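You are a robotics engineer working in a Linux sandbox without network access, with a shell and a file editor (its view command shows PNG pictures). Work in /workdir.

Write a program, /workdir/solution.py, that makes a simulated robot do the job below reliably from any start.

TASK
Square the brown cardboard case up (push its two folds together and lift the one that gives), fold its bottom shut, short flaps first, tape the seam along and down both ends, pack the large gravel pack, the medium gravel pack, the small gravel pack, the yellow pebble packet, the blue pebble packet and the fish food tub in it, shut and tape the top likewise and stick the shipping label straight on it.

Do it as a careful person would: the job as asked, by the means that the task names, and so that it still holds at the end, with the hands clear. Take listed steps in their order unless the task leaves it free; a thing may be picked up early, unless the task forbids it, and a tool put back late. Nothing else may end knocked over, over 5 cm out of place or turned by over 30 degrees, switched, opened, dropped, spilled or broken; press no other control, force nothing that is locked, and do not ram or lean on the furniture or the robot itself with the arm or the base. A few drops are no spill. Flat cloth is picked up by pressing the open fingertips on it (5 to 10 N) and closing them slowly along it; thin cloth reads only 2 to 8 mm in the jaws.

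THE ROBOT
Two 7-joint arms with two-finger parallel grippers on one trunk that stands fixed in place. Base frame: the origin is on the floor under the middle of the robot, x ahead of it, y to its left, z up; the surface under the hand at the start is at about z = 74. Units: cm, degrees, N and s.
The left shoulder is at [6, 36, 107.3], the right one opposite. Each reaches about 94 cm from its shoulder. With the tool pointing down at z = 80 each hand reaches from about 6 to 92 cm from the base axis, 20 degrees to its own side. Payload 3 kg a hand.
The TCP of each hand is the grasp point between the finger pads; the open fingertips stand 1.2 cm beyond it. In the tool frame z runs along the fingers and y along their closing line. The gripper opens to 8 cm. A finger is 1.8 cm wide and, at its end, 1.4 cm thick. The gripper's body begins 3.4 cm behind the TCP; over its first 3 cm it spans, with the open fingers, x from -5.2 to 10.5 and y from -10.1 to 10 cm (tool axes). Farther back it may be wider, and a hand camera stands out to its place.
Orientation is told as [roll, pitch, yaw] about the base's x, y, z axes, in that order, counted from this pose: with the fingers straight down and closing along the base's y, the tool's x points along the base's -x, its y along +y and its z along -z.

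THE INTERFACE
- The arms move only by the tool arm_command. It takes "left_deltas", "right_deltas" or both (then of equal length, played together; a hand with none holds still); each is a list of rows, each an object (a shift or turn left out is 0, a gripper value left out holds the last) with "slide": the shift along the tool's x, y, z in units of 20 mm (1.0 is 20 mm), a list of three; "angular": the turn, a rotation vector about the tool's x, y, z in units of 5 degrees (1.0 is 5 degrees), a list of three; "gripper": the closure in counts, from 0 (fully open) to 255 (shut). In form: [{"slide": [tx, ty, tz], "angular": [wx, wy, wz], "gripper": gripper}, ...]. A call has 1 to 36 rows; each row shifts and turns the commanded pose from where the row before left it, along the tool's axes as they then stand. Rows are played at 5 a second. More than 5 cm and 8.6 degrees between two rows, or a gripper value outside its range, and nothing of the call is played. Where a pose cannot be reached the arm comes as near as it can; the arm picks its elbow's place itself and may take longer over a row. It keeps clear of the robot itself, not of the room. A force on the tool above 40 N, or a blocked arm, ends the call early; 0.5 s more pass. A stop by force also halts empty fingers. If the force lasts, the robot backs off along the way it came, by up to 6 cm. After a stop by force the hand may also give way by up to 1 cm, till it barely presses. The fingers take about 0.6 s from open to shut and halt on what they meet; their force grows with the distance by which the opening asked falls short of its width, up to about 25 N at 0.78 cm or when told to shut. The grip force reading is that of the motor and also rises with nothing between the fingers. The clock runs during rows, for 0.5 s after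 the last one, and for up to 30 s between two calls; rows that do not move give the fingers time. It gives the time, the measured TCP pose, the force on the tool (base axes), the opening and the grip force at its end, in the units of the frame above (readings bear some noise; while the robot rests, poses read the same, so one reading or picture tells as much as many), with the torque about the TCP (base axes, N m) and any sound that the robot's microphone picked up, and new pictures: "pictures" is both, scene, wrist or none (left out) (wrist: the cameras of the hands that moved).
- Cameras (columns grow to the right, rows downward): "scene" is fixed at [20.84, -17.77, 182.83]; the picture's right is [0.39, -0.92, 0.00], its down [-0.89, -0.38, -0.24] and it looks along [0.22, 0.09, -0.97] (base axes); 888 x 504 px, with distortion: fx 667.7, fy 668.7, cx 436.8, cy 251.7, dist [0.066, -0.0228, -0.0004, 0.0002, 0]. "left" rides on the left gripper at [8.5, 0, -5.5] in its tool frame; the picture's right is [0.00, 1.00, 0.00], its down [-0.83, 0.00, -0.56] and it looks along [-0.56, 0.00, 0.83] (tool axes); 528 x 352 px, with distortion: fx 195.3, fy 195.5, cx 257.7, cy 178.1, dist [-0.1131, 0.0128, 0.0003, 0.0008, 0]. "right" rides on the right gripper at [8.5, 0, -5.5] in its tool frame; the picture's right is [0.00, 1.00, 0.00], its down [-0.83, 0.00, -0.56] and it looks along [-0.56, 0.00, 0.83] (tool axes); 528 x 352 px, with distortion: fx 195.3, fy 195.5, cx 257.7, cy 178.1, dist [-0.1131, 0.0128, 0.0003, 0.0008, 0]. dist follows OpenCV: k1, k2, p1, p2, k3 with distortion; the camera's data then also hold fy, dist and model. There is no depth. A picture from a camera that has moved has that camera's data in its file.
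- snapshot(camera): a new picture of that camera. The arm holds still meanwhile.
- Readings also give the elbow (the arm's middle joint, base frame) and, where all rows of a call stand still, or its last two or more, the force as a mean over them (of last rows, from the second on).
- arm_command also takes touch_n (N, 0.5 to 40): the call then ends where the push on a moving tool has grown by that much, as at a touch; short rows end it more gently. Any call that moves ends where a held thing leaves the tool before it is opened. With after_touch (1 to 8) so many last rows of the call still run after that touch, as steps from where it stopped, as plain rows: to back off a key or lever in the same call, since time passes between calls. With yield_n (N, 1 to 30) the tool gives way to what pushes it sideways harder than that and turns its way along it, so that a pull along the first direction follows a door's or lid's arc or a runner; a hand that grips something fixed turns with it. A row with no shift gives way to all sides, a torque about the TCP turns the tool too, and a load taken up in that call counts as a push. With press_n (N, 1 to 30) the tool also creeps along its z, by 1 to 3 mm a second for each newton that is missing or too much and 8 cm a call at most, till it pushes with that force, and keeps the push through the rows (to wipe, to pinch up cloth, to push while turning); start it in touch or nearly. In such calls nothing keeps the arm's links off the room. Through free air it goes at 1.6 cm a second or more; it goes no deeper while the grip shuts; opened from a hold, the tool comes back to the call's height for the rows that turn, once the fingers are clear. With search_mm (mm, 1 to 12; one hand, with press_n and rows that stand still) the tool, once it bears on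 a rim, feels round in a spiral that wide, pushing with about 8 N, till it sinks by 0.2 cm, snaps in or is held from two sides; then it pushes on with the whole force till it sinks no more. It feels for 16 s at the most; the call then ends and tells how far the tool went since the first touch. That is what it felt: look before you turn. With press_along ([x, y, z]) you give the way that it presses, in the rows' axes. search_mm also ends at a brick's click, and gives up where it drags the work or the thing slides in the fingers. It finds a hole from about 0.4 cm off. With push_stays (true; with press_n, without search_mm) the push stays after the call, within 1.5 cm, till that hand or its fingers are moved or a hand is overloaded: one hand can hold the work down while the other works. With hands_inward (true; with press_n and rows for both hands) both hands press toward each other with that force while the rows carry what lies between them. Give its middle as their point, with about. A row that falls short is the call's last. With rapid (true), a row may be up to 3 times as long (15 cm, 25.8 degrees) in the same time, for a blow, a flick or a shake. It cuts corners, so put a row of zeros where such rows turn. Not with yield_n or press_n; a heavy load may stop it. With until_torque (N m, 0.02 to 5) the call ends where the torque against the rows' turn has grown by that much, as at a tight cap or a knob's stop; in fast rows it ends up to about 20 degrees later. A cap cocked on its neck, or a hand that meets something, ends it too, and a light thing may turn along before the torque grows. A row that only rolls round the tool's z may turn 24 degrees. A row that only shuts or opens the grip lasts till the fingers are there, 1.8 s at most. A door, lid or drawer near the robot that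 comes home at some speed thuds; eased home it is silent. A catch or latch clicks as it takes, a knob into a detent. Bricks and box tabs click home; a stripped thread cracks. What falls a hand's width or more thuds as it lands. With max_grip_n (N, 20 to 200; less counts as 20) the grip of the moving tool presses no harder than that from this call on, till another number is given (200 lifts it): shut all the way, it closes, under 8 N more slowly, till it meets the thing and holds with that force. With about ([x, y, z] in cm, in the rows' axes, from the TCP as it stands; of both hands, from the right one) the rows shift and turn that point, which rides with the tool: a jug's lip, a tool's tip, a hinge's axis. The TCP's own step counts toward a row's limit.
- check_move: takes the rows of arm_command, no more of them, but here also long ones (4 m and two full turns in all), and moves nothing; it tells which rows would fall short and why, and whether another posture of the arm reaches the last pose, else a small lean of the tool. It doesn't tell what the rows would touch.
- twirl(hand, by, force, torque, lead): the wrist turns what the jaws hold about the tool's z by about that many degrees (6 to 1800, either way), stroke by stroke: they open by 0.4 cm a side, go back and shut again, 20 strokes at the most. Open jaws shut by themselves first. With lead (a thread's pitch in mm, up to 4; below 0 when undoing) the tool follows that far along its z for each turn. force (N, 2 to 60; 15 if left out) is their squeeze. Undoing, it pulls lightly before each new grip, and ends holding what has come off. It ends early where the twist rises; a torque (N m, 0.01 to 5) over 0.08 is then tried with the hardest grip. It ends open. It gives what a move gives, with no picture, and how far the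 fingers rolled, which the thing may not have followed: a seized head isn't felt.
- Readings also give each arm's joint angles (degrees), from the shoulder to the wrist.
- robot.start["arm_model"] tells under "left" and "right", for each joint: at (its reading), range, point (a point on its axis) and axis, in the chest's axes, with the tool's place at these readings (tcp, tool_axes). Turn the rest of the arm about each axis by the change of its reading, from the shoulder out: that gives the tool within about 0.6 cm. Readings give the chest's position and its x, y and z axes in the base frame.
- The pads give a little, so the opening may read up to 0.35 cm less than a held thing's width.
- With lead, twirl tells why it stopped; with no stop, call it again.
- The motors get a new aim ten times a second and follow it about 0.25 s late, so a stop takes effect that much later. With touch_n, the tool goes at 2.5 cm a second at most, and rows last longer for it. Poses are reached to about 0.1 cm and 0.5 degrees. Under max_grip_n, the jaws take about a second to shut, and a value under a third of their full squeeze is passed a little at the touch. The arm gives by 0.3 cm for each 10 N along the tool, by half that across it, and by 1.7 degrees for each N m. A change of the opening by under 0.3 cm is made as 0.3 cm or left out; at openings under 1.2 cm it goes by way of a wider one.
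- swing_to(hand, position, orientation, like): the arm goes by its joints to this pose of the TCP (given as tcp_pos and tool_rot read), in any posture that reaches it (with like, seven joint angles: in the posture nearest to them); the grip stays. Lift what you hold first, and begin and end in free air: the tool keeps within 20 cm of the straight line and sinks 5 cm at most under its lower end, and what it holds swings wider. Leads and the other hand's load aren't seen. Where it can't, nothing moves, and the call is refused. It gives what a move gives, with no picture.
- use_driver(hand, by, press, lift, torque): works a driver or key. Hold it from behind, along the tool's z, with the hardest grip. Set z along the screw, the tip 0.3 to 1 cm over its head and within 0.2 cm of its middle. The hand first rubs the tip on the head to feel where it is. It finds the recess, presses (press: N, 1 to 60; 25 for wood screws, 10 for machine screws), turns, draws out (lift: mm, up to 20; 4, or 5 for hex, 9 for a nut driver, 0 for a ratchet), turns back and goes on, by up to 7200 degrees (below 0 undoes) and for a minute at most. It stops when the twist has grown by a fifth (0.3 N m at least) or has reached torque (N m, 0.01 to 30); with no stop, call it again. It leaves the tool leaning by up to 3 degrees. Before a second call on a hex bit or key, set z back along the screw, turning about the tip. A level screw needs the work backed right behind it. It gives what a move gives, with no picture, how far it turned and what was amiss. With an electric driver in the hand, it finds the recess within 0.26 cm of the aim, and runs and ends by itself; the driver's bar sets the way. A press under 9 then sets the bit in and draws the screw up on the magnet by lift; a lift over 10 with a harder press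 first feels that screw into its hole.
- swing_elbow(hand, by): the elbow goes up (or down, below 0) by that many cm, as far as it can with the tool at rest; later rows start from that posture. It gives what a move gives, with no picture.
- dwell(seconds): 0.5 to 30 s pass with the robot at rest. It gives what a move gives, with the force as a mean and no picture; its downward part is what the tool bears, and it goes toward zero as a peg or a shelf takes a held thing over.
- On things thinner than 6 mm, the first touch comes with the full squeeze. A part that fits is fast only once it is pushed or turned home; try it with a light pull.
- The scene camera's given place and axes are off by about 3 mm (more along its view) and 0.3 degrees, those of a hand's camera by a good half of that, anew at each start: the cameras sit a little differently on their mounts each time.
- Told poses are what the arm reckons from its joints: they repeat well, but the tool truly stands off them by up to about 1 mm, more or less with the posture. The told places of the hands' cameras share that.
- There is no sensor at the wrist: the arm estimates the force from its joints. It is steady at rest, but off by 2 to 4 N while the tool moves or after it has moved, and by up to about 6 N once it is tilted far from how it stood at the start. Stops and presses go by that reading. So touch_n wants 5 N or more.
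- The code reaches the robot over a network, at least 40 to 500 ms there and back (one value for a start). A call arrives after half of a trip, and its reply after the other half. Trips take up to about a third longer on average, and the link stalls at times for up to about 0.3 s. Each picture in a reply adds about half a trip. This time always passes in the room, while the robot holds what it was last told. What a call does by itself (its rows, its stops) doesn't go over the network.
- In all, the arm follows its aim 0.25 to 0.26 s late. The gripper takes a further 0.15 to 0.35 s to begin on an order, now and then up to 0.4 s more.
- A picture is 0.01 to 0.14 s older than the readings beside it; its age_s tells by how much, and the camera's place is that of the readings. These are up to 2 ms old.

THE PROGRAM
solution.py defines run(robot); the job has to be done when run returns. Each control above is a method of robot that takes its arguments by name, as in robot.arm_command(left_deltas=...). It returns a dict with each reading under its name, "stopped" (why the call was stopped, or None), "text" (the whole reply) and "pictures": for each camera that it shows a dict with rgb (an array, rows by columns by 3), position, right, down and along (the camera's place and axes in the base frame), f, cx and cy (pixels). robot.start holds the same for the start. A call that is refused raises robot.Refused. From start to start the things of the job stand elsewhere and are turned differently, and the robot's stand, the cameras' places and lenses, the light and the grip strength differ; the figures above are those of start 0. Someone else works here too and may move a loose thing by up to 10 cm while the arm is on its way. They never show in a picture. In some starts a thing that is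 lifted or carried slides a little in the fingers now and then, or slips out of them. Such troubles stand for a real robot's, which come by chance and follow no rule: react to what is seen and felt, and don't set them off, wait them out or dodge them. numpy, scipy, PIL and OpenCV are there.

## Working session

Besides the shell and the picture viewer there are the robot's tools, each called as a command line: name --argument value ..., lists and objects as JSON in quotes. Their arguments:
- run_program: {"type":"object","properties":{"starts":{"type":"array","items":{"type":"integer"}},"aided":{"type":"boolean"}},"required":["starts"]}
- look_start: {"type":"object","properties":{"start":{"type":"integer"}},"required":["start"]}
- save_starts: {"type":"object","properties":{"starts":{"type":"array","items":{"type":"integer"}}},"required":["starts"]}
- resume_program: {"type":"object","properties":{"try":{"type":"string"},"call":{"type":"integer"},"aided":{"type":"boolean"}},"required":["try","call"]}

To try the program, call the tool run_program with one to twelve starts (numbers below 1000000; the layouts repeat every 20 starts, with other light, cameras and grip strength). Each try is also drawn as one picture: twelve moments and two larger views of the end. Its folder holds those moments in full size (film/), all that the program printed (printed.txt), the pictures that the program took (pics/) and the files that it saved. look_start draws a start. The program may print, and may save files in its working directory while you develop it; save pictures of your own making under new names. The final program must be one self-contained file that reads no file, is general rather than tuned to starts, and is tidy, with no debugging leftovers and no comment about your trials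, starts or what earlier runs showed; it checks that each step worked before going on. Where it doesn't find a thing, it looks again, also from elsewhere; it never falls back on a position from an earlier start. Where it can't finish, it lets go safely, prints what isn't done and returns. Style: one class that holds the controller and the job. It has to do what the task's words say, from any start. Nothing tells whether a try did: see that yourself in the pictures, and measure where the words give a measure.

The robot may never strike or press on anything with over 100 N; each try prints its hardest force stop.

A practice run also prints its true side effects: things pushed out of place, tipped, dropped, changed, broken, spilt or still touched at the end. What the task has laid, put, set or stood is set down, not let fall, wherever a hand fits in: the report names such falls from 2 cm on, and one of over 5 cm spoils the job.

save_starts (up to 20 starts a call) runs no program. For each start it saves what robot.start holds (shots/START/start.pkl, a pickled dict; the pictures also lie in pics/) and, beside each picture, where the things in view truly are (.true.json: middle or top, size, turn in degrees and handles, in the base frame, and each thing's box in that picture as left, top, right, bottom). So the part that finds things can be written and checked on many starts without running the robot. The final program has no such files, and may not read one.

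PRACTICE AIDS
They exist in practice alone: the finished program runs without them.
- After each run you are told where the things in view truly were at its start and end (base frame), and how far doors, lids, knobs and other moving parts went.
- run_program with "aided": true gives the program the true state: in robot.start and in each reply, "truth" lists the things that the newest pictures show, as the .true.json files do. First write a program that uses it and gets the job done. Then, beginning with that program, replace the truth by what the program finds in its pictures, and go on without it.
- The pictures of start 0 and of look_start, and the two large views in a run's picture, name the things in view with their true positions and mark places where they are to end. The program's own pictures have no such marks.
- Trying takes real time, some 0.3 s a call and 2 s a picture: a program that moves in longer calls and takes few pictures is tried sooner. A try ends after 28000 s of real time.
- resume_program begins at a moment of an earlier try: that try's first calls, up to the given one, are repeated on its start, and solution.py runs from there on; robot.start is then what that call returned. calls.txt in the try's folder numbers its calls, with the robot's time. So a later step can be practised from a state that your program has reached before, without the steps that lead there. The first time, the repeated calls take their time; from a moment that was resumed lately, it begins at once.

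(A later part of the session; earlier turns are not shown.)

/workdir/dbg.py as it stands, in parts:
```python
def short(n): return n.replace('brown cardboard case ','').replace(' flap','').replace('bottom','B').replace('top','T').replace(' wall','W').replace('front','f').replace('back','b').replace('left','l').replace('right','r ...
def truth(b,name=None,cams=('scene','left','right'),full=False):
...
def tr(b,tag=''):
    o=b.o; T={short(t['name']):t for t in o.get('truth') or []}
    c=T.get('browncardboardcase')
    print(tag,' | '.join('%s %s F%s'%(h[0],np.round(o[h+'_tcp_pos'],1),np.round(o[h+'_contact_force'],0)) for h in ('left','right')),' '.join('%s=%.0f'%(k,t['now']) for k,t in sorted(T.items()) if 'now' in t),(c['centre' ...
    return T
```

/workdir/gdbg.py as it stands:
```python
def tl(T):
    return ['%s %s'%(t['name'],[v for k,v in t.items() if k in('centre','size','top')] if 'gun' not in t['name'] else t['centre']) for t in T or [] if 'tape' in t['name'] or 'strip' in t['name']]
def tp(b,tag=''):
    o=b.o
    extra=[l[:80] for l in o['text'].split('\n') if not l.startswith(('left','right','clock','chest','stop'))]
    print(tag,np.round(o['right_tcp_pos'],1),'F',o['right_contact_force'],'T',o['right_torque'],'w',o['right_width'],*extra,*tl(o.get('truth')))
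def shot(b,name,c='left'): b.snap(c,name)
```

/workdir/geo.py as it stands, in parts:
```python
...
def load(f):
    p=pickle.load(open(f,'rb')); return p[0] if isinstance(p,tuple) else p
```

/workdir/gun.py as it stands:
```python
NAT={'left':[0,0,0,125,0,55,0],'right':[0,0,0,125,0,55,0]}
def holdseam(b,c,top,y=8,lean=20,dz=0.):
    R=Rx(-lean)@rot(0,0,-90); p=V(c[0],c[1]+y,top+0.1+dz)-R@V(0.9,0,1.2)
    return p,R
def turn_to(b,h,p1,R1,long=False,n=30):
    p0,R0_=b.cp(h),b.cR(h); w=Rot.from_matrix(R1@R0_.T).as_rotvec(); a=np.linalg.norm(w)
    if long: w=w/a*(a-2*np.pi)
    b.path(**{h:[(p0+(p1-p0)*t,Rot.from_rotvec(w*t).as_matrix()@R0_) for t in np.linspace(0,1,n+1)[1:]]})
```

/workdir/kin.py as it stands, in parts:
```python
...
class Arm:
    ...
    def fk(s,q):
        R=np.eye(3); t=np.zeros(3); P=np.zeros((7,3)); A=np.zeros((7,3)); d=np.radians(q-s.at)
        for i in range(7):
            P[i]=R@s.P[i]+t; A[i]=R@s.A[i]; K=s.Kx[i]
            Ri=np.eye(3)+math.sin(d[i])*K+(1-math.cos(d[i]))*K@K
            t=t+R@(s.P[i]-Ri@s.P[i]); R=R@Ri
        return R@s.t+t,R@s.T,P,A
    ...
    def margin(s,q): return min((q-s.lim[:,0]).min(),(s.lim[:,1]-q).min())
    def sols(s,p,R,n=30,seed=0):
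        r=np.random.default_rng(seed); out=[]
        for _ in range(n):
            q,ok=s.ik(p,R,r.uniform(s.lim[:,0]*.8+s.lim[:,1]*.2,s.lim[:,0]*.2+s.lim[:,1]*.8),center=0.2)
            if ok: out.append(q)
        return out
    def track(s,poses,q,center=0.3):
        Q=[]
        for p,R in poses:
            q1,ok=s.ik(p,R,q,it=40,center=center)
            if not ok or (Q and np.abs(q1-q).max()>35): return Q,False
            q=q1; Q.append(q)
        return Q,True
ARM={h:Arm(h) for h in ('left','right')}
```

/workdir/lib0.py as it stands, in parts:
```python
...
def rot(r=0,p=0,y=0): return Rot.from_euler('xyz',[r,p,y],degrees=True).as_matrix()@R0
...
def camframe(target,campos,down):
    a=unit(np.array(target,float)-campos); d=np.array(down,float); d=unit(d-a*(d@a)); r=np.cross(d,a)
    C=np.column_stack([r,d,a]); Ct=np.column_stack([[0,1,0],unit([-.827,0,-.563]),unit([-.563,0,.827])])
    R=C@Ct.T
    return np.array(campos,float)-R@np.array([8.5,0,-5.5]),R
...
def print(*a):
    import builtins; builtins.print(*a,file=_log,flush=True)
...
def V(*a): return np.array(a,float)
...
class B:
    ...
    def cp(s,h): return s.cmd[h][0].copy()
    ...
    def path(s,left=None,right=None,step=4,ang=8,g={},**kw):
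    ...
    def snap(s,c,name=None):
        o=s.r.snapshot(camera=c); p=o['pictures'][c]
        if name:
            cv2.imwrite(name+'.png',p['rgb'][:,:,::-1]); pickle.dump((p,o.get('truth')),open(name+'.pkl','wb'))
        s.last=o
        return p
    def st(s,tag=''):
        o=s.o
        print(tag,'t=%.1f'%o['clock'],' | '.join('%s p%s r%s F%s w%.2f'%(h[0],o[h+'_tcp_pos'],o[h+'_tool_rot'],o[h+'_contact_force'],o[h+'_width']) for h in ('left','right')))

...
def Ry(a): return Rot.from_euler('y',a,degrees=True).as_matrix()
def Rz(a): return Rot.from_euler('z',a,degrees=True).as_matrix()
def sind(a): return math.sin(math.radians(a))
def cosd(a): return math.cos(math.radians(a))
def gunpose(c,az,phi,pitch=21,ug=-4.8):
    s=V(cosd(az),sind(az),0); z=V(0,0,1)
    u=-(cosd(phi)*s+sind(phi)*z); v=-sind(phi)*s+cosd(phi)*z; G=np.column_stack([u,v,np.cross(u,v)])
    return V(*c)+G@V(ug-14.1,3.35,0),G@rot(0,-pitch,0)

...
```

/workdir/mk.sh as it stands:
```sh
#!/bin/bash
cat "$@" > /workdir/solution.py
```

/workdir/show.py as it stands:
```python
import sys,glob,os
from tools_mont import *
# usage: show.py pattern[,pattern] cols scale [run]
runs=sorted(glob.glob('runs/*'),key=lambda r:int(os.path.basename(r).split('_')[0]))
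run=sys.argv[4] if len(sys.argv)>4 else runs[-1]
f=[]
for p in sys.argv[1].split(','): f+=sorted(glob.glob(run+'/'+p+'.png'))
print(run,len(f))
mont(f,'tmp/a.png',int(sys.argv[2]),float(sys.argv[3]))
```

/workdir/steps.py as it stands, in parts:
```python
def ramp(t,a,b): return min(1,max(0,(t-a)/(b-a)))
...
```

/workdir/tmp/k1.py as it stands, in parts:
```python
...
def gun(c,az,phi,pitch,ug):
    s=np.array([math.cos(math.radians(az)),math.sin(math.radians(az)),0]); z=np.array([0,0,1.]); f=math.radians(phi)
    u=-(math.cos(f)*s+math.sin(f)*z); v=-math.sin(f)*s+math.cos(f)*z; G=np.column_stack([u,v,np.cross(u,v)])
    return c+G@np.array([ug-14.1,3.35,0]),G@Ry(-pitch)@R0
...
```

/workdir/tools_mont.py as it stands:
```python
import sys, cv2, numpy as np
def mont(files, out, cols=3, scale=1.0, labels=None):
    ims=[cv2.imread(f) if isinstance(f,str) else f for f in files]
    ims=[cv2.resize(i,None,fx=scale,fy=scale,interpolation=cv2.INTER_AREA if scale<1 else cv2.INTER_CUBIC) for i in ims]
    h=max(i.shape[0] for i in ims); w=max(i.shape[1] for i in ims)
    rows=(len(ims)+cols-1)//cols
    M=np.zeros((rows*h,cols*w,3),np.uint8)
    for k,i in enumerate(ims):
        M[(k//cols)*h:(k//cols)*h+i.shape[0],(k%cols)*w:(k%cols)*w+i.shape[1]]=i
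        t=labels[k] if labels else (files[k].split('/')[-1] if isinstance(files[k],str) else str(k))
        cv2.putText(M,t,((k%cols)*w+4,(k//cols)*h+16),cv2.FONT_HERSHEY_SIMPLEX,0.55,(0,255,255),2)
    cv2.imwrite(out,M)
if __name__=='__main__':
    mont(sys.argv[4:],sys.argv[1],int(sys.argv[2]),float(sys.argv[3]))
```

View /workdir/runs/039_start0/film.png

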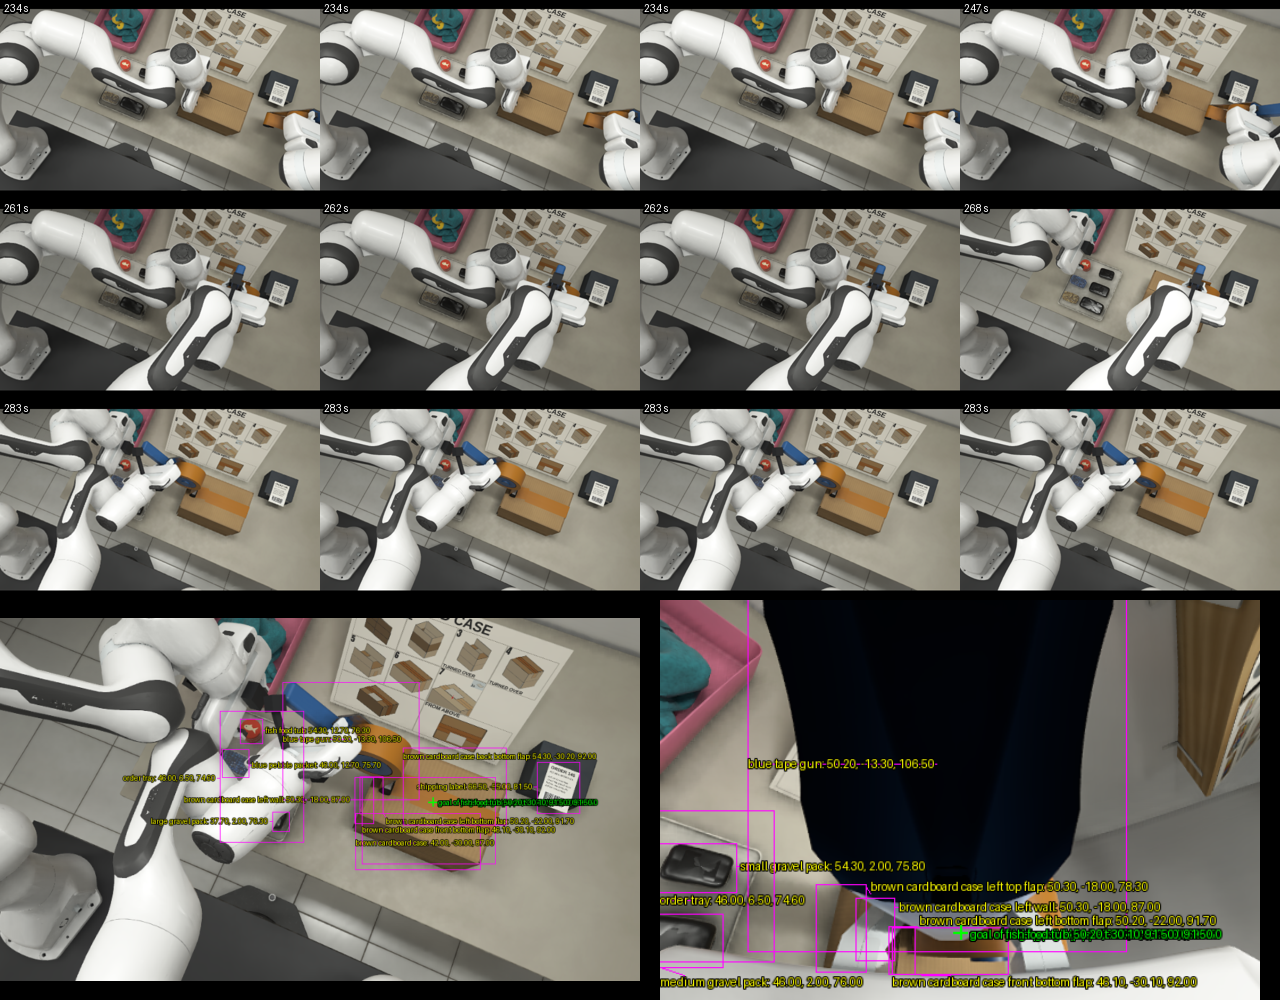

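```bash
cd /workdir; cat tmp/k1.py tmp/k2.py | head -50; python3 - <<'E'
import sys; sys.path.insert(0,'/workdir')
from kin import *
np.set_printoptions(precision=1,suppress=True,linewidth=200)
A=ARM['right']; print(A.at,A.P,A.A,A.t)
E
for s in 0 3 7 11 15; do python3 - <<E
import json
for t in json.load(open('/workdir/shots/$s/pics/000_scene.true.json')) if True else []:
    pass
E
done 2>&1 | tail -1; ls shots/0/pics
```

```text
import sys; sys.path.insert(0,'/workdir')
from kin import *
np.set_printoptions(precision=0,suppress=True,linewidth=200)
def Ry(a): return Rot.from_euler('y',a,degrees=True).as_matrix()
R0=np.diag([-1.,1,-1])
A=ARM['right']; print(A.lim.T)
def gun(c,az,phi,pitch,ug):
    s=np.array([math.cos(math.radians(az)),math.sin(math.radians(az)),0]); z=np.array([0,0,1.]); f=math.radians(phi)
    u=-(math.cos(f)*s+math.sin(f)*z); v=-math.sin(f)*s+math.cos(f)*z; G=np.column_stack([u,v,np.cross(u,v)])
    return c+G@np.array([ug-14.1,3.35,0]),G@Ry(-pitch)@R0
def tape(cx,cy,az,pitch,ug):
    s=np.array([math.cos(math.radians(az)),math.sin(math.radians(az)),0]); C=np.array([cx,cy,85.]); Z=np.array([0,0,1.])
    W=[(-13.2,-6,120),(-13.2,-3,115),(-13.2,0,110),(-12,1.2,100),(-6,1.2,90),(0,1.2,80),(6,1.2,70),(12,1.2,60),(13.2,0,48),(13.2,-3,36),(13.2,-6,25)]
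    return [gun(C+a*s+h*Z,az,f,pitch,ug) for a,h,f in W]
if __name__=='__main__':
  for pitch,ug in ((21,-4.8),(43,-9),(90,-12.5)):
    for cx,cy in ((45,-25),(55,-20)):
      out=[]
      for az in range(-180,180,30):
        P=tape(cx,cy,az,pitch,ug); best=-1
        for q in A.sols(*P[5],n=6):
            Q1,o1=A.track(P[5:],q); Q2,o2=A.track(P[5::-1],q)
            if o1 and o2: best=max(best,min(A.margin(x) for x in Q1+Q2))
        out.append('%d:%.0f'%(az,best))
      print(pitch,cx,cy,' '.join(out),flush=True)
import sys; sys.path.insert(0,'/workdir'); sys.path.insert(0,'/workdir/tmp')
from k1 import *
def tape(cx,cy,top,az,pitch,ug,f0=120,f1=35):
    s=np.array([math.cos(math.radians(az)),math.sin(math.radians(az)),0]); C=np.array([cx,cy,top]); Z=np.array([0,0,1.])
    W=np.array([(-13.5,-6,f0),(-13.5,0,f0-10),(-12,1.5,100),(0,1.5,80),(12,1.5,60),(13.5,0,48),(13.5,-6,f1)])
    W=np.array([a+(b-a)*k/3 for a,b in zip(W,W[1:]) for k in range(3)]+[W[-1]])
    return [gun(C+a*s+h*Z,az,f,pitch,ug) for a,h,f in W]
if __name__=='__main__':
  for pitch,ug in ((21,-4.8),(43,-9)):
   for top in (84,92):
    for cx,cy in ((42,-30),(48,-30),(54,-30),(60,-24)):
      out=[]
      for az in (-120,-90,-60,60,75,90,105,120,135,150,180):
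        P=tape(cx,cy,top,az,pitch,ug); best=-1
        for q in A.sols(*P[9],n=6):
            Q1,o1=A.track(P[9:],q); Q2,o2=A.track(P[9::-1],q)
            if o1 and o2: best=max(best,min(A.margin(x) for x in Q1+Q2))
        out.append('%d:%.0f'%(az,best))
      print(pitch,top,cx,cy,' '.join(out),flush=True)
[ -2.6 -21.7  -0.1 141.   -0.1  60.7  -2.7] [[  6.  -36.  107.3]
 [  6.  -36.  107.3]
 [ -5.7 -35.5 136.7]
 [  2.  -35.8 139.7]
 [ 39.5 -37.6 128.1]
 [ 39.5 -37.6 128.1]
 [ 48.3 -38.  117.4]] [[ 0.   0.   1. ]
 [ 0.   1.   0. ]
 [-0.4  0.   0.9]
 [ 0.   1.   0. ]
 [ 0.9 -0.  -0.5]
 [ 0.   1.  -0. ]
 [ 0.  -0.  -1. ]] [ 48.3 -38.  107.4]
000_left.json
000_left.png
000_left.true.json
000_right.json
000_right.png
000_right.true.json
000_scene.json
000_scene.png
000_scene.true.json
```

```bash
cd /workdir; cat > tmp/k4.py <<'E'
import sys; sys.path.insert(0,'/workdir'); sys.path.insert(0,'/workdir/tmp')
from k1 import *
def tape(cx,cy,top,az,pitch=21,ug=-4.8,f0=112,f1=28):
    s=np.array([math.cos(math.radians(az)),math.sin(math.radians(az)),0]); C=np.array([cx,cy,top]); Z=np.array([0,0,1.])
    W=np.array([(-13.5,-6,f0),(-13.5,0,f0),(-12,1.5,100),(0,1.5,78),(12,1.5,f1+5),(13.5,0,f1),(13.5,-6,f1),(13.5,-6,52)])
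    W=np.array([a+(b-a)*k/3 for a,b in zip(W,W[1:]) for k in range(3)]+[W[-1]])
    return [gun(C+a*s+h*Z,az,f,pitch,ug) for a,h,f in W]
if __name__=='__main__':
   for top in (92,84):
    for cx,cy in ((50,-30),(57,-22)):
      for az in (75,90,105,120,135,160,180,-90):
        P=tape(cx,cy,top,az); res=[]
        for q in A.sols(*P[18],n=10):
            Q1,o1=A.track(P[18:],q); Q2,o2=A.track(P[18::-1],q)
            if o1 and o2: res.append((min(A.margin(x) for x in Q1+Q2),Q2[-1],Q2[9],q))
        res.sort(key=lambda r:-r[0])
        print(top,cx,cy,az,len(res),*(['%.0f'%res[0][0]]+[x for x in res[0][1:]]+[A.fk(x)[2][3] for x in res[0][1:]] if res else []),flush=True)
E
timeout 550 python3 tmp/k4.py
```

```text
[[-164.  -99. -164.    6. -164.  -33. -209.]
 [ 164.   99.  164.  174.  164.  179.  119.]]
92 50 -30 75 6 12 [  31.  -80.  -92.  162. -151.   22.  -89.] [ -18.  -39.   25.  156. -104.   14.  -65.] [   9.   34.   47.  117. -103.   98. -105.] [-16. -59. 113.] [ -6. -28. 137.] [ 27. -26. 131.]
92 50 -30 90 5 17 [  48.  -80.  -97.  148. -134.    9. -111.] [  27.  -37.  -21.  157. -127.   22.  -71.] [ 44.  14.  12. 133. -99.  76. -98.] [ -9. -65. 112.] [ -4. -44. 137.] [ 16. -24. 136.]
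92 50 -30 105 4 12 [-58.  -5.  27. 144. 107.  54.  65.] [-40. -58.  55. 160. 130.  31.  73.] [-44. -73. 116. 134. 118. -22.  97.] [ 12. -38. 139.] [ -8. -15. 128.] [-11.  -9. 113.]
92 50 -30 120 1 7 [-58.   7.  31. 132.  92.  57.  69.] [-38. -52.  43. 162. 120.  46.  63.] [-17. -92. 112. 150. 143.   1.  84.] [ 15. -43. 138.] [ -7. -18. 131.] [-22. -19. 103.]
92 50 -30 135 0
92 50 -30 160 0
92 50 -30 180 0
92 50 -30 -90 7 30 [ 32.  48. -11.  63.  27. 138.  42.] [ 13.  26. -14.  82.  12. 142.  -7.] [-20.  53.  -6.  64.  -7. 143. -74.] [ 31. -22. 123.] [ 27. -33. 132.] [ 34. -47. 120.]
92 57 -22 75 5 7 [  53.  -71.  -84.  160. -157.   37.  -65.] [  79.  -28.  -49.  144. -108.   60.  -77.] [  77.   45.  -35.   93.  -67.   64. -116.] [ -5. -64. 119.] [ 10. -47. 138.] [ 17. -10. 125.]
92 57 -22 90 3 16 [  65.  -82.  -94.  144. -148.   23.  -91.] [  74.  -33.  -52.  146. -121.   44.  -80.] [  87.   33.  -37.  112.  -84.   57. -105.] [  0. -68. 111.] [  9. -50. 137.] [ 12. -14. 130.]
92 57 -22 105 4 21 [  80.  -78. -100.  129. -126.    6. -116.] [  76.  -38.  -61.  144. -134.   29.  -83.] [  95.   20.  -40.  129. -103.   56.  -94.] [  8. -68. 112.] [  9. -54. 135.] [ 10. -19. 135.]
92 57 -22 120 2 5 [-76.  25.  66. 124.  92.  33.  67.] [-53. -51.  65. 148. 131.  44.  68.] [-36. -94. 106. 131. 143.   0.  77.] [ 17. -50. 135.] [ -2. -14. 130.] [-15. -11. 103.]
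92 57 -22 135 0
92 57 -22 160 0
92 57 -22 180 0
92 57 -22 -90 0
84 50 -30 75 3 0 [  32.  -92. -112.  160. -164.   24.  -99.] [  68.  -42.  -51.  164. -124.   63.  -71.] [ 83.  40. -36. 114. -74.  62. -98.] [-17. -59. 103.] [  5. -54. 134.] [ 14. -11. 127.]
84 50 -30 90 2 9 [  49.  -90. -109.  145. -145.   11. -116.] [  62.  -46.  -57.  164. -140.   46.  -75.] [ 92.  31. -37. 129. -90.  60. -88.] [ -9. -65. 104.] [  3. -57. 132.] [ 10. -14. 131.]
84 50 -30 105 3 10 [-93.  16.  63. 142. 108.  44.  48.] [-51. -68.  75. 164. 148.  43.  73.] [-45. -88. 119. 124. 143. -19.  82.] [ 13. -48. 137.] [ -6.  -9. 121.] [-11.  -8. 104.]
84 50 -30 120 1 0 [-86.  31.  62. 131.  84.  38.  58.] [-54. -60.  65. 167. 138.  61.  61.] [-19. -98. 122. 142. 158.  -3.  80.] [ 15. -55. 132.] [ -3. -11. 126.] [-21. -19.  98.]
84 50 -30 135 0
84 50 -30 160 0
84 50 -30 180 0
84 50 -30 -90 7 38 [ 30.  52.  -7.  66.  24. 130.  40.] [ 11.  29. -10.  89.  11. 131.  -8.] [-21.  60.  -5.  63.  -5. 137. -73.] [ 32. -22. 120.] [ 28. -33. 131.] [ 35. -48. 116.]
84 57 -22 75 0
84 57 -22 90 1 3 [  66.  -91. -105.  142. -161.   24.  -93.] [  75.  -19.  -56.  147. -133.   41.  -59.] [ 84.  43. -34. 109. -83.  56. -98.] [  1. -68. 104.] [ 11. -44. 139.] [ 13. -10. 126.]
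84 57 -22 105 3 6 [-127.  -30.  109.  140.  134.   68.   66.] [-60. -68.  85. 147. 150.  35.  79.] [-64. -86. 119. 101. 138. -27.  76.] [ 23. -26. 133.] [ -1.  -7. 120.] [ -1.  -4. 106.]
84 57 -22 120 1 1 [ 107.  -68. -123.  103. -126.  -24. -112.] [  90.  -45.  -81.  142. -163.   21.  -74.] [  99.   22.  -37.  142. -122.   58.  -73.] [ 22. -63. 115.] [ 14. -58. 130.] [  8. -18. 134.]
84 57 -22 135 0
84 57 -22 160 0
84 57 -22 180 0
84 57 -22 -90 0
```

```bash
cd /workdir; tail -8 runs/039_start0/calls.txt | cut -c1-150; cat > e14.py <<'E'
def main(b):
    X,Y,top=50.15,-30.1,92.15
    def G(y,z,phi): return gunpose(V(X,y,z+0.25),90,phi)
    def mv(tag,*w,**k):
        b.path(right=[G(*x) for x in w],**k); tp(b,tag); T={short(t['name']):t for t in b.o['truth']}; print('     ',b.o['right_joint angles'],T['inside']['top'] if 'inside' in T else '')
    b.snap('scene')
    b.path(left=[(V(52,28,104),None)],step=3)
    b.snap('scene')
    b.o=b.r.swing_elbow(hand='right',by=-12); b.st(); print(b.o['right_joint angles'],b.o['right_elbow'])
    ye=Y-12.3
    for y,phi in ((23,42),(24.6,38)):
        mv('top',(ye+y,top+1.15,phi),step=.5)
    ye=Y+12.3
    for a,r in ((20,1.1),(45,1.1),(70,1.1),(90,1.1)):
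        mv('edge%d'%a,(ye+r*sind(a),top+r*cosd(a),38-a/30),step=.3)
    for z in (90,88,86.5): mv('down',(ye+1.1,z,35),step=.5)
    truth(b,'d0')
    for phi in (40,45,50,55): mv('cut%d'%phi,(ye+1.1,86.5,phi),step=.5,ang=3)
    mv('off',(ye+5,88,55),step=1)
    mv('off',(ye+2,106,80),step=2)
    mv('off',(ye-25,106,90),step=2)
    b.path(left=[camframe(V(50,-18,87),V(50,2,92),V(0,0,1))]); 
    truth(b,'d1')
E
./mk.sh lib0.py dbg.py gdbg.py steps.py gun.py e14.py
cat > lg.sh <<'E'
#!/bin/bash
d=$(ls -d /workdir/runs/* | sort | tail -1); echo $d; cat $d/log.txt | sed 's/stops so far: [0-9]*, the hardest at [0-9]* N//; s/blue tape gun//; s/[a-z][BT]=-\?0 //g; s/[lrb]W=\(89\|90\|91\) //g; s/browncardboardcase/case/g' | tail -${1:-60} | cut -c1-${2:-260}; tail -5 $d/printed.txt 2>/dev/null
E
```

```text
140 273.1 s arm_command
141 275.5 s arm_command
142 277.9 s arm_command
143 280.6 s arm_command
144 282.6 s arm_command
145 282.7 s snapshot
146 282.9 s snapshot
147 283.0 s snapshot
```

resume_program --try "039_start0" --call 144 --aided true

```text
start 0: the program ran to its end; ended at 317 s after 27 calls; force stops 0; side effects: tape gun is still touched; picture: runs/040_start0/film.png
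truly, at the start (base frame, cm): large gravel pack middle [37.7, 2.0, 76.3], turned -92.0 degrees; brown cardboard case inside top [44.5, -20.0, 82.3], turned -90.0 degrees; medium gravel pack middle [46.0, 2.0, 76.0], turned -89.0 degrees; small gravel pack middle [54.3, 2.0, 75.8], turned -86.0 degrees; yellow pebble packet middle [37.7, 12.7, 75.7], turned -88.0 degrees; blue pebble packet middle [46.0, 12.7, 75.7], turned -93.0 degrees; fish food tub middle [54.3, 12.7, 76.3], turned -90.0 degrees; shipping label middle [66.5, -55.0, 81.5], turned -90.0 degrees; brown cardboard case back wall middle [49.0, -36.0, 75.0], turned to 178.0 degrees (shut 90.0, open 0.0); brown cardboard case back bottom flap middle [40.0, -36.0, 75.0], turned to 0.0 degrees (shut 90.0, open 0.0); brown cardboard case back top flap middle [58.0, -36.0, 75.0], turned to 0.0 degrees (shut 90.0, open 0.0); order tray middle [46.0, 6.5, 74.6], turned -90.0 degrees; brown cardboard case front bottom flap middle [40.0, -20.0, 74.1], turned to 0.0 degrees (shut 90.0, open 0.0); brown cardboard case front top flap middle [58.0, -20.0, 74.1], turned to 0.0 degrees (shut 90.0, open 0.0); brown cardboard case left bottom flap middle [40.3, -16.0, 74.8], turned to 0.0 degrees (shut 90.0, open 0.0); brown cardboard case left wall middle [49.0, -16.0, 74.8], turned to 2.0 degrees (shut 90.0, open 0.0)
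truly, at the end (base frame, cm): brown cardboard case middle [42.0, -30.7, 87.0], turned -90.0 degrees; large gravel pack middle [37.7, 2.0, 76.3], turned -92.0 degrees; brown cardboard case inside top [50.1, -30.7, 91.5], turned -90.0 degrees; medium gravel pack middle [46.0, 2.0, 76.0], turned -89.0 degrees; small gravel pack middle [54.3, 2.0, 75.8], turned -86.0 degrees; yellow pebble packet middle [37.7, 12.7, 75.7], turned -88.0 degrees; blue pebble packet middle [46.0, 12.7, 75.7], turned -93.0 degrees; fish food tub middle [54.3, 12.7, 76.3], turned -90.0 degrees; shipping label middle [66.5, -55.0, 81.5], turned -90.0 degrees; blue tape gun middle [50.2, -47.8, 120.2], turned -45.0 degrees; brown cardboard case left wall middle [50.2, -18.6, 87.0], turned to 89.7 degrees (shut 90.0, open 0.0); brown cardboard case left bottom flap middle [50.1, -22.6, 91.7], turned to 90.0 degrees (shut 90.0, open 0.0); brown cardboard case left top flap middle [50.2, -18.6, 78.3], turned to 0.0 degrees (shut 90.0, open 0.0); brown cardboard case front bottom flap middle [46.0, -30.7, 92.0], turned to 90.3 degrees (shut 90.0, open 0.0); brown cardboard case back bottom flap middle [54.3, -30.8, 92.0], turned to 90.3 degrees (shut 90.0, open 0.0); order tray middle [46.0, 6.5, 74.6], turned -90.0 degrees
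truly, parts that move: brown cardboard case back wall turns from 90 (shut) to 0 (open) degrees: 178 at the start, 90.3 to 178 on the way, 90.3 at the end; brown cardboard case back bottom flap turns from 90 (shut) to 0 (open) degrees: 0 at the start, 0 to 90.3 on the way, 90.3 at the end; brown cardboard case back top flap turns from 90 (shut) to 0 (open) degrees: 0 at the start, 0 to 0 on the way, 0 at the end; brown cardboard case front bottom flap turns from 90 (shut) to 0 (open) degrees: 0 at the start, 0 to 90.3 on the way, 90.3 at the end; brown cardboard case front top flap turns from 90 (shut) to 0 (open) degrees: 0 at the start, 0 to 0 on the way, 0 at the end; brown cardboard case left bottom flap turns from 90 (shut) to 0 (open) degrees: 0 at the start, 0 to 90 on the way, 90 at the end; brown cardboard case left wall turns from 90 (shut) to 0 (open) degrees: 2 at the start, 2 to 89.7 on the way, 89.7 at the end; brown cardboard case right bottom flap turns from 90 (shut) to 0 (open) degrees: 90 at the start, 90 to 90 on the way, 90 at the end
```

```bash
cd /workdir; ./lg.sh 70 220
```

```text
/workdir/runs/040_start0
 t=286.5 l p[51.96, 28.03, 104.0] r[-0.1, -20.0, -90.0] F[-1.8, -0.8, 1.0] w7.98 | r p[50.19, -8.24, 108.44] r[72.7, 37.0, -117.0] F[4.0, -2.2, -2.9] w2.20
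[-56.6, -64.7, 95.6, 119.1, 156.5, -24.1, 48.3] [-3.11, -7.31, 120.1]
top [ 50.2  -7.5 108.7] F [3.6, -3.2, -3.6] T [0.34, 0.16, -0.01] w 2.2  [50.2, -12.4, 106.6]
      [-56.8, -64.5, 95.7, 117.9, 156.8, -25.0, 49.0] [50.2, -30.1, 91.5]
top [ 50.2  -5.  107.8] F [2.6, -1.8, -2.5] T [0.52, 0.24, 0.09] w 2.2 heard: snap, rip  [50.3, -10.0, 106.0]
      [-59.8, -62.4, 102.7, 114.3, 145.5, -30.1, 58.1] [50.2, -30.1, 91.5]
edge20 [ 50.1  -4.4 107.5] F [2.7, -1.1, -2.8] T [0.28, 0.02, -0.02] w 2.2  [50.2, -9.5, 105.8]
      [-60.3, -62.5, 103.6, 113.2, 145.4, -31.0, 57.7] [50.2, -30.1, 91.5]
edge45 [ 50.1  -3.7 107. ] F [2.1, -1.3, -2.1] T [0.46, 0.21, 0.0] w 2.2  [50.2, -8.8, 105.4]
      [-61.1, -63.0, 104.7, 111.9, 145.3, -32.0, 57.6] [50.2, -30.1, 91.5]
edge70 [ 50.2  -3.3 106.5] F [2.1, -1.5, -1.7] T [0.43, 0.22, -0.08] w 2.2  [50.2, -8.4, 104.9]
      [-61.9, -63.5, 105.7, 110.8, 145.4, -32.7, 57.5] [50.2, -30.1, 91.5]
edge90 [ 50.1  -3.1 106. ] F [2.3, -2.4, -2.7] T [0.56, 0.11, 0.07] w 2.2  [50.2, -8.3, 104.5]
      [-62.2, -64.6, 106.3, 110.5, 145.3, -32.9, 57.8] [50.2, -30.4, 91.5]
down [ 50.2  -3.1 103.8] F [2.9, -2.2, -1.6] T [0.49, 0.41, -0.03] w 2.2  [50.2, -8.2, 102.3]
      [-62.8, -67.2, 107.9, 110.5, 146.2, -32.1, 59.8] [50.2, -30.5, 91.5]
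down [ 50.2  -3.1 101.8] F [2.6, -2.0, -1.6] T [0.41, 0.26, 0.05] w 2.2  [50.2, -8.3, 100.3]
      [-63.2, -69.4, 109.3, 110.5, 147.0, -31.5, 61.6] [50.2, -30.5, 91.5]
down [ 50.2  -3.1 100.3] F [2.4, -1.2, -2.0] T [0.41, 0.24, -0.14] w 2.2  [50.3, -8.3, 98.8]
      [-63.7, -71.3, 110.5, 110.2, 147.6, -31.1, 63.0] [50.2, -30.5, 91.5]
   d0 bB=90 fB=90 lB=90 ('case', [42.0, -30.5, 87.0], -90.0, 90) ('inside', [50.2, -30.5, 91.5], -90.0, None) ('bluetapegun', [50.3, -8.3, 98.8], -89.0, 90)
cut40 [ 50.2  -4.4 101.4] F [2.3, -1.1, -4.5] T [0.49, 0.05, -0.22] w 2.2  [50.2, -9.4, 99.5]
      [-61.8, -69.2, 108.1, 113.5, 148.6, -28.3, 64.9] [50.1, -30.6, 91.5]
cut45 [ 50.2  -5.6 102.4] F [2.8, -1.5, -4.3] T [0.25, 0.16, -0.04] w 2.2  [50.2, -10.5, 100.1]
      [-59.8, -66.7, 106.5, 117.7, 145.9, -24.9, 70.6] [50.1, -30.6, 91.5]
cut50 [ 50.2  -7.  103.3] F [2.5, -0.8, -3.5] T [0.35, 0.35, -0.01] w 2.2  [50.3, -11.6, 100.6]
      [-57.6, -65.7, 103.5, 121.3, 147.1, -21.2, 72.7] [50.1, -30.6, 91.5]
cut55 [ 50.2  -8.5 104.1] F [3.6, -0.5, -3.0] T [0.21, 0.14, -0.23] w 2.2  [50.3, -12.9, 101.0]
      [-55.4, -63.6, 101.9, 125.8, 142.4, -17.7, 80.5] [50.1, -30.7, 91.5]
off [ 50.1  -4.6 105.6] F [2.6, -2.9, -4.8] T [0.24, -0.04, 0.0] w 2.2  [50.2, -9.0, 102.5]
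      [-58.4, -58.9, 104.6, 118.1, 141.3, -25.1, 78.2] [50.1, -30.7, 91.5]
off [ 50.1 -15.7 125.4] F [2.9, -0.3, -3.0] T [0.1, 0.1, -0.01] w 2.2 heard: snap  [50.1, -18.3, 120.7]
      [-24.7, -31.8, 58.5, 123.9, 135.7, -25.5, 68.7] [50.1, -30.7, 91.5]
off [ 50.2 -46.  125.2] F [1.8, -1.5, -2.9] T [0.32, 0.28, 0.12] w 2.2  [50.2, -47.8, 120.2]
      [27.4, -40.6, -23.0, 137.0, 123.6, -17.0, 44.2] [50.1, -30.7, 91.5]
   d1 bB=90 fB=90 lB=90 ('case', [42.0, -30.7, 87.0], -90.0, 90) ('inside', [50.1, -30.7, 91.5], -90.0, None) ('bluetapegun', [50.2, -47.8, 120.2], -45.0, 90)
```

```bash
cd /workdir; python3 show.py 'd0,d1' 1 0.95 2>&1 | tail -2
```

```text
runs/040_start0 2
```

View /workdir/tmp/a.png

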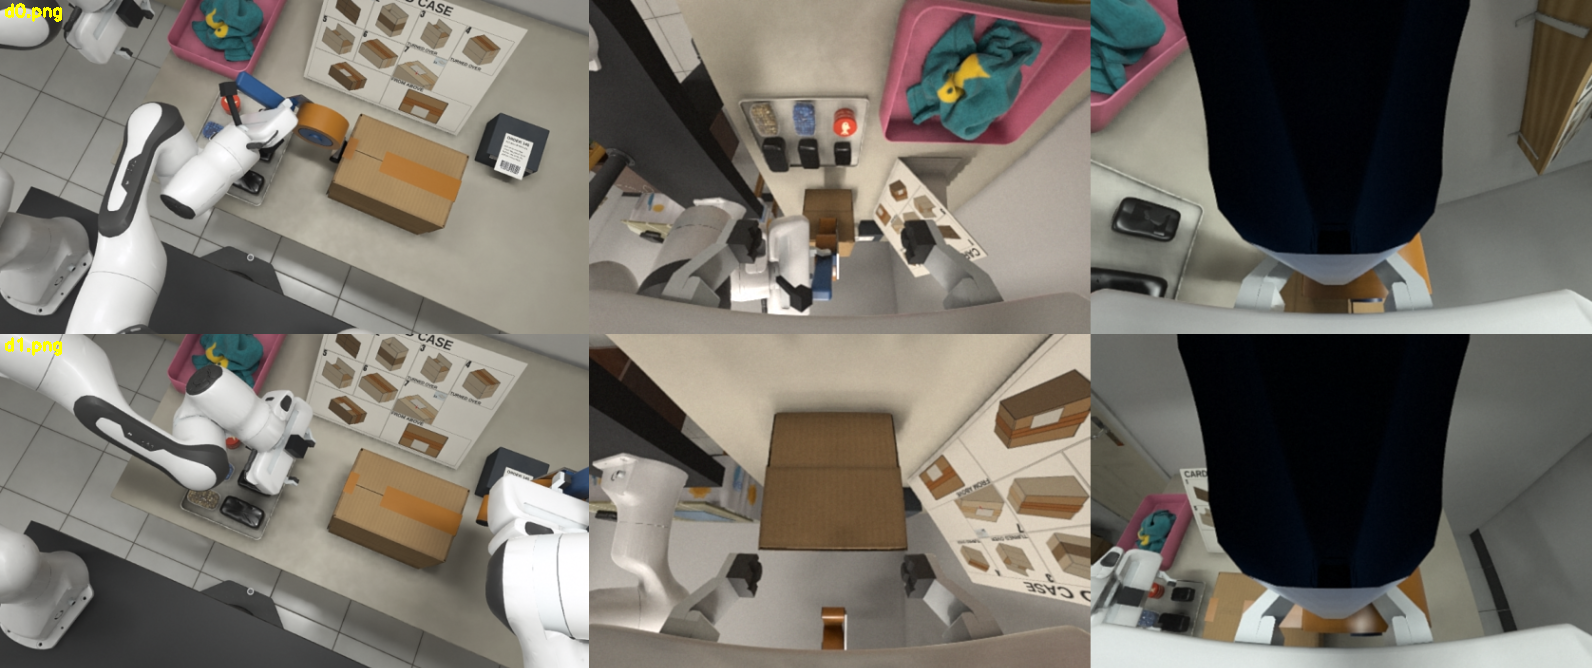

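```bash
cd /workdir
cat runs/036_start0/solution.py | sed -n '/^def main/,$p'; sed -n '84,116p' runs/040_start0/calls.txt | tr '\n' ';'
```

```text
def main(b):
    c=V(50.15,-30.1); top=92.15
    b.go('right',V(55,-66,95),rot(0,0,10))
    b.go('left',b.cp('left')-V(0,0,.4),step=.3); tr(b)
    G=Rz(10); g0=V(49,-67,76.9)
    h=g0+G@V(-4.8,-1.7,0); R=G@rot(0,-21,0)
    b.go('right',h-R[:,2]*12,R)
    b.go('right',h,step=2); b.grip('right',255,5); tp(b,'grip')
    b.go('right',h+V(0,0,25),step=1.5); tp(b,'lift')
    turn_to(b,'right',*gunpose((50.15,-50,93),90,100),long=True); tp(b,'up'); print(b.o['right_joint angles'])
    truth(b,'u')
84 192.6 s snapshot;85 192.8 s snapshot;86 192.9 s snapshot;87 194.9 s arm_command;88 199.1 s swing_to;89 201.7 s swing_to;90 203.3 s arm_command;91 203.4 s snapshot;92 204.8 s arm_command;93 206.2 s arm_command;94 207.2 s arm_command;95 208.2 s arm_command;96 209.0 s arm_command;97 210.0 s arm_command;98 212.4 s arm_command;99 212.5 s snapshot;100 213.6 s arm_command;101 213.7 s snapshot;102 213.9 s snapshot;103 214.0 s snapshot;104 216.3 s arm_command;105 217.3 s arm_command;106 218.9 s arm_command;107 220.7 s arm_command;108 222.9 s arm_command;109 226.9 s arm_command;110 233.5 s arm_command;111 233.6 s snapshot;112 233.8 s snapshot;113 233.9 s snapshot;114 234.1 s snapshot;115 235.8 s arm_command;116 237.8 s arm_command;
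```

```bash
cd /workdir; cat > e14.py <<'E'
def main(b):
    X,Y,top=50.15,-30.1,92.15
    def G(y,z,phi): return gunpose(V(X,Y-y,z+0.25),-90,phi)
    def mv(tag,*w,**k):
        b.path(right=[G(*x) for x in w],**k); o=b.o; T={short(t['name']):t for t in o['truth']}
        print(tag,w[-1],'F',o['right_contact_force'],o['right_torque'][0],'w',o['right_width'],'L',o['left_contact_force'],np.round(o['right_joint angles']),T['inside']['top'] if 'inside' in T else '',*[l for l in o['text'].split('\n') if l.startswith('heard')],*['%s=%.0f'%(k,T[k]['now']) for k in('fB','bB') if k in T])
    b.snap('scene')
    mv('up',(12,top+6,55),step=2)
    b.snap('scene')
    mv('over',(2,top+3,55),step=2)
    mv('down',(2,top+1.6,55),step=.5)
    for d in (1.3,1.1,0.9,0.7): mv('down',(2,top+d,55),step=.2)
    mv('tack',(6,top+0.7,55),step=.5)
    for d in (3,5,7,9,11): mv('lift',(6,top+1.2+d,55),step=1)
    p=b.cp('left')
    b.path(left=[(p+V(0,0,1),None)],step=.3); tr(b,'Lup')
    b.path(left=[(p+V(0,0,5),None)],step=.5); tr(b,'Lup')
    truth(b,'a0')
    R=Rz(-20)@Ry(-45)@rot(); tip=V(X-6,Y+4,top); p=tip-R@V(-0.9,0,1.2)
    b.path(left=[(p+V(0,0,6),R),(p+V(0,0,1),R)],step=2); b.st('near'); print(b.o['left_elbow'],b.o['right_elbow'])
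    b.path(left=[(p+V(0,0,-0.5),R)],step=.2); b.st('hold')
    mv('back',(-10,top+8,80),(-16,top+3,100),(-16,top-5.5,100),step=2); print(b.o['left_elbow'],b.o['right_elbow'])
    truth(b,'a1')
    for d in (1.6,1.3,1.0,0.8): mv('wall',(-12.3-d,top-5.5,100),step=.2)
    for z in (4,2,0.3): mv('wall',(-12.3-d,top-z,100),step=.5)
    for a,r in ((20,.9),(45,1.0),(70,1.1),(90,1.1)): mv('edge',(-12.3-r*cosd(a),top+r*sind(a),100-a/9),step=.3)
    for y in (-10,-7,-4,-1,2,5,8,11,12.3): mv('top',(y,top+1.05-0.3*ramp(y,0,8),90-45*ramp(y,-6,10)),step=.5)
    for a,r in ((20,.9),(45,.9),(70,.85),(90,.8)): mv('edge',(12.3+r*sind(a),top+r*cosd(a),45-a/18),step=.3)
    for z in (2,4,5.5): mv('down',(12.3+.8,top-z,40),step=.5)
    for d in (3,5,7,9,11): mv('off',(13.5+d*.7,top-5.5+d*.7,40),step=1)
    mv('off',(24,top+12,60),step=2)
    b.path(left=[(p+V(0,0,8),R),(V(45,5,105),rot(0,0,-90)),camframe(V(50,-18,87),V(50,2,92),V(0,0,1))]); 
    truth(b,'d1')
E
./mk.sh lib0.py dbg.py gdbg.py steps.py gun.py e14.py
```

```text
(no output)
```

resume_program --try "040_start0" --call 109 --aided true

```text
start 0: the program ran to its end; ended at 255 s after 25 calls; force stops 0; side effects: order box front bottom is still touched; tape gun is still touched; picture: runs/041_start0/film.png
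truly, at the start (base frame, cm): large gravel pack middle [37.7, 2.0, 76.3], turned -92.0 degrees; brown cardboard case inside top [44.5, -20.0, 82.3], turned -90.0 degrees; medium gravel pack middle [46.0, 2.0, 76.0], turned -89.0 degrees; small gravel pack middle [54.3, 2.0, 75.8], turned -86.0 degrees; yellow pebble packet middle [37.7, 12.7, 75.7], turned -88.0 degrees; blue pebble packet middle [46.0, 12.7, 75.7], turned -93.0 degrees; fish food tub middle [54.3, 12.7, 76.3], turned -90.0 degrees; shipping label middle [66.5, -55.0, 81.5], turned -90.0 degrees; brown cardboard case back wall middle [49.0, -36.0, 75.0], turned to 178.0 degrees (shut 90.0, open 0.0); brown cardboard case back bottom flap middle [40.0, -36.0, 75.0], turned to 0.0 degrees (shut 90.0, open 0.0); brown cardboard case back top flap middle [58.0, -36.0, 75.0], turned to 0.0 degrees (shut 90.0, open 0.0); order tray middle [46.0, 6.5, 74.6], turned -90.0 degrees; brown cardboard case front bottom flap middle [40.0, -20.0, 74.1], turned to 0.0 degrees (shut 90.0, open 0.0); brown cardboard case front top flap middle [58.0, -20.0, 74.1], turned to 0.0 degrees (shut 90.0, open 0.0); brown cardboard case left bottom flap middle [40.3, -16.0, 74.8], turned to 0.0 degrees (shut 90.0, open 0.0); brown cardboard case left wall middle [49.0, -16.0, 74.8], turned to 2.0 degrees (shut 90.0, open 0.0)
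truly, at the end (base frame, cm): brown cardboard case middle [42.1, -30.0, 87.0], turned -90.0 degrees; large gravel pack middle [37.7, 2.0, 76.3], turned -92.0 degrees; brown cardboard case inside top [50.2, -30.1, 91.5], turned -90.0 degrees; medium gravel pack middle [46.0, 2.0, 76.0], turned -89.0 degrees; small gravel pack middle [54.3, 2.0, 75.8], turned -86.0 degrees; yellow pebble packet middle [37.7, 12.7, 75.7], turned -88.0 degrees; blue pebble packet middle [46.0, 12.7, 75.7], turned -93.0 degrees; fish food tub middle [54.3, 12.7, 76.3], turned -90.0 degrees; shipping label middle [66.5, -55.0, 81.5], turned -90.0 degrees; brown cardboard case front bottom flap middle [46.1, -30.1, 92.0], turned to 90.3 degrees (shut 90.0, open 0.0); blue tape gun middle [50.0, -39.9, 118.9], turned 90.0 degrees; brown cardboard case left bottom flap middle [50.3, -22.0, 91.7], turned to 90.0 degrees (shut 90.0, open 0.0); brown cardboard case back bottom flap middle [54.3, -30.2, 92.0], turned to 90.3 degrees (shut 90.0, open 0.0); brown cardboard case left wall middle [50.3, -18.0, 87.0], turned to 89.7 degrees (shut 90.0, open 0.0); brown cardboard case right bottom flap middle [50.2, -38.2, 91.7], turned to 90.0 degrees (shut 90.0, open 0.0); brown cardboard case front top flap middle [42.1, -30.0, 78.0], turned to 0.4 degrees (shut 90.0, open 0.0)
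truly, parts that move: brown cardboard case back wall turns from 90 (shut) to 0 (open) degrees: 178 at the start, 90.3 to 178 on the way, 90.3 at the end; brown cardboard case back bottom flap turns from 90 (shut) to 0 (open) degrees: 0 at the start, 0 to 90.3 on the way, 90.3 at the end; brown cardboard case back top flap turns from 90 (shut) to 0 (open) degrees: 0 at the start, 0 to 0 on the way, 0 at the end; brown cardboard case front bottom flap turns from 90 (shut) to 0 (open) degrees: 0 at the start, 0 to 90.3 on the way, 90.3 at the end; brown cardboard case front top flap turns from 90 (shut) to 0 (open) degrees: 0 at the start, 0 to 0.9 on the way, 0.4 at the end; brown cardboard case left bottom flap turns from 90 (shut) to 0 (open) degrees: 0 at the start, 0 to 90 on the way, 90 at the end; brown cardboard case left wall turns from 90 (shut) to 0 (open) degrees: 2 at the start, 2 to 89.7 on the way, 89.7 at the end; brown cardboard case right bottom flap turns from 90 (shut) to 0 (open) degrees: 89.5 at the start, 89.5 to 90 on the way, 90 at the end
```

```bash
cd /workdir; ./lg.sh 80 200
```

```text
/workdir/runs/041_start0
up (12, 98.15, 55) F [-1.6, -1.9, -3.4] 0.19 w 2.2 L [-2.9, 0.1, 12.0] [-26.  34.  15.  67.  -8. 152. -36.] [50.2, -30.1, 91.5] fB=90 bB=90
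over (2, 95.15, 55) F [-1.2, -2.2, -2.8] 0.32 w 2.2 L [-2.0, -0.6, 11.3] [-20.  29.  15.  79.   5. 144. -24.] [50.2, -30.1, 91.5] fB=90 bB=90
down (2, 93.75, 55) F [-2.3, 0.1, -2.4] 0.07 w 2.2 L [-2.2, -0.1, 11.3] [-20.  30.  15.  81.   5. 142. -24.] [50.2, -30.1, 91.5] fB=90 bB=90
down (2, 93.45, 55) F [-2.1, -0.1, -2.5] 0.12 w 2.2 L [-2.3, -0.2, 11.5] [-20.  30.  15.  81.   5. 142. -24.] [50.2, -30.1, 91.5] fB=90 bB=90
down (2, 93.25, 55) F [-2.4, -0.3, -2.7] 0.25 w 2.2 L [-2.2, -0.1, 11.5] [-20.  30.  15.  81.   5. 142. -24.] [50.2, -30.1, 91.5] fB=90 bB=90
down (2, 93.05000000000001, 55) F [-2.6, -0.9, 2.8] 0.56 w 2.2 L [-2.4, -0.2, 11.5] [-20.  30.  15.  82.   5. 142. -25.] [50.2, -30.1, 91.5] heard: rip fB=90 bB=90
down (2, 92.85000000000001, 55) F [-2.2, -1.3, 7.4] 0.72 w 2.2 L [-2.0, -0.4, 11.1] [-20.  30.  15.  82.   5. 142. -25.] [50.2, -30.1, 91.5] fB=90 bB=90
tack (6, 92.85000000000001, 55) F [-1.4, 0.8, 4.4] 0.85 w 2.2 L [-2.4, -0.1, 11.5] [-23.  31.  15.  79.   0. 143. -30.] [50.2, -30.1, 91.5] heard: rip fB=90 bB=90
lift (6, 96.35000000000001, 55) F [-2.4, -1.3, -3.8] 0.19 w 2.2 L [-2.3, -0.3, 11.4] [-22.  30.  14.  75.   0. 148. -29.] [50.2, -30.1, 91.5] fB=90 bB=90
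lift (6, 98.35000000000001, 55) F [-1.8, -1.5, -4.2] 0.28 w 2.2 L [-2.2, 0.1, 11.5] [-22.  30.  14.  73.   1. 150. -28.] [50.2, -30.1, 91.5] fB=90 bB=90
lift (6, 100.35000000000001, 55) F [-2.1, -1.6, -3.6] 0.29 w 2.2 L [-2.0, -0.6, 11.0] [-22.  30.  14.  70.   1. 153. -28.] [50.2, -30.1, 91.5] fB=90 bB=90
lift (6, 102.35000000000001, 55) F [-2.2, -1.1, -3.9] 0.2 w 2.2 L [-2.5, -0.2, 11.5] [-22.  31.  14.  66.   2. 156. -27.] [50.2, -30.1, 91.5] heard: snap fB=90 bB=90
lift (6, 104.35000000000001, 55) F [-2.3, -1.0, -3.4] 0.01 w 2.2 L [-2.6, 0.8, 11.5] [-21.  32.  14.  62.   2. 160. -26.] [50.2, -30.1, 91.5] fB=90 bB=90
Lup l [ 50.1 -22.6  93.9] F[-2.  0.  2.] | r [ 50.1 -44.2 122. ] F[-2. -1. -3.] bB=90 fB=90 fT=1 lB=90 rB=90 ([42.0, -30.0, 87.0], -90.0, 90)
Lup l [ 50.2 -22.6  98. ] F[-2. -1.  1.] | r [ 50.1 -44.2 122. ] F[-2. -1. -3.] bB=90 fB=90 lB=90 rB=90 ([42.0, -30.0, 87.0], -90.0, 90)
   a0 bB=90 fB=90 fT=1 lB=90 rB=90 ('case', [42.0, -30.0, 87.0], -90.0, 90) ('inside', [50.1, -30.1, 91.5], -90.0, None) ('bluetapegun', [50.1, -39.9, 118.8], 90.0, 90)
near t=252.3 l p[42.79, -25.62, 93.56] r[1.0, -45.4, -20.6] F[-0.9, 1.3, 16.7] w8.02 | r p[50.12, -44.23, 122.01] r[62.6, 50.0, 56.2] F[-2.0, -0.9, -3.5] w2.20
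[19.4, 17.09, 130.41] [28.5, -42.5, 130.13]
  short left [ 42.69 -25.77  93.41] [ 42.75 -25.59  91.86] [  3.3 -46.1 -22.5] [ -0. -45. -20.] ["left joints allow a turn about the tool's z of: [310.0, -10.0]"]
ABORT ["left joints allow a turn about the tool's z of: [310.0, -10.0]"]
 t=254.6 l p[42.69, -25.77, 93.41] r[3.3, -46.1, -22.5] F[-0.9, 0.0, 40.6] w8.02 | r p[50.07, -44.21, 122.04] r[62.5, 50.0, 56.2] F[-2.3, -1.0, -3.5] w2.20
[50.9, 31.2, 12.8, 103.4, -80.7, 35.8, 104.4] [-21.0, 31.4, 14.0, 62.2, 2.4, 159.7, -26.6] [19.2, 16.8, 130.2] [28.5, -42.5, 130.13]
   abort bB=90 fB=90 lB=90 rB=90 ('case', [42.1, -30.0, 87.0], -90.0, 90) ('inside', [50.2, -30.1, 91.5], -90.0, None) ('bluetapegun', [50.0, -39.9, 118.9], 90.0, 90)
```

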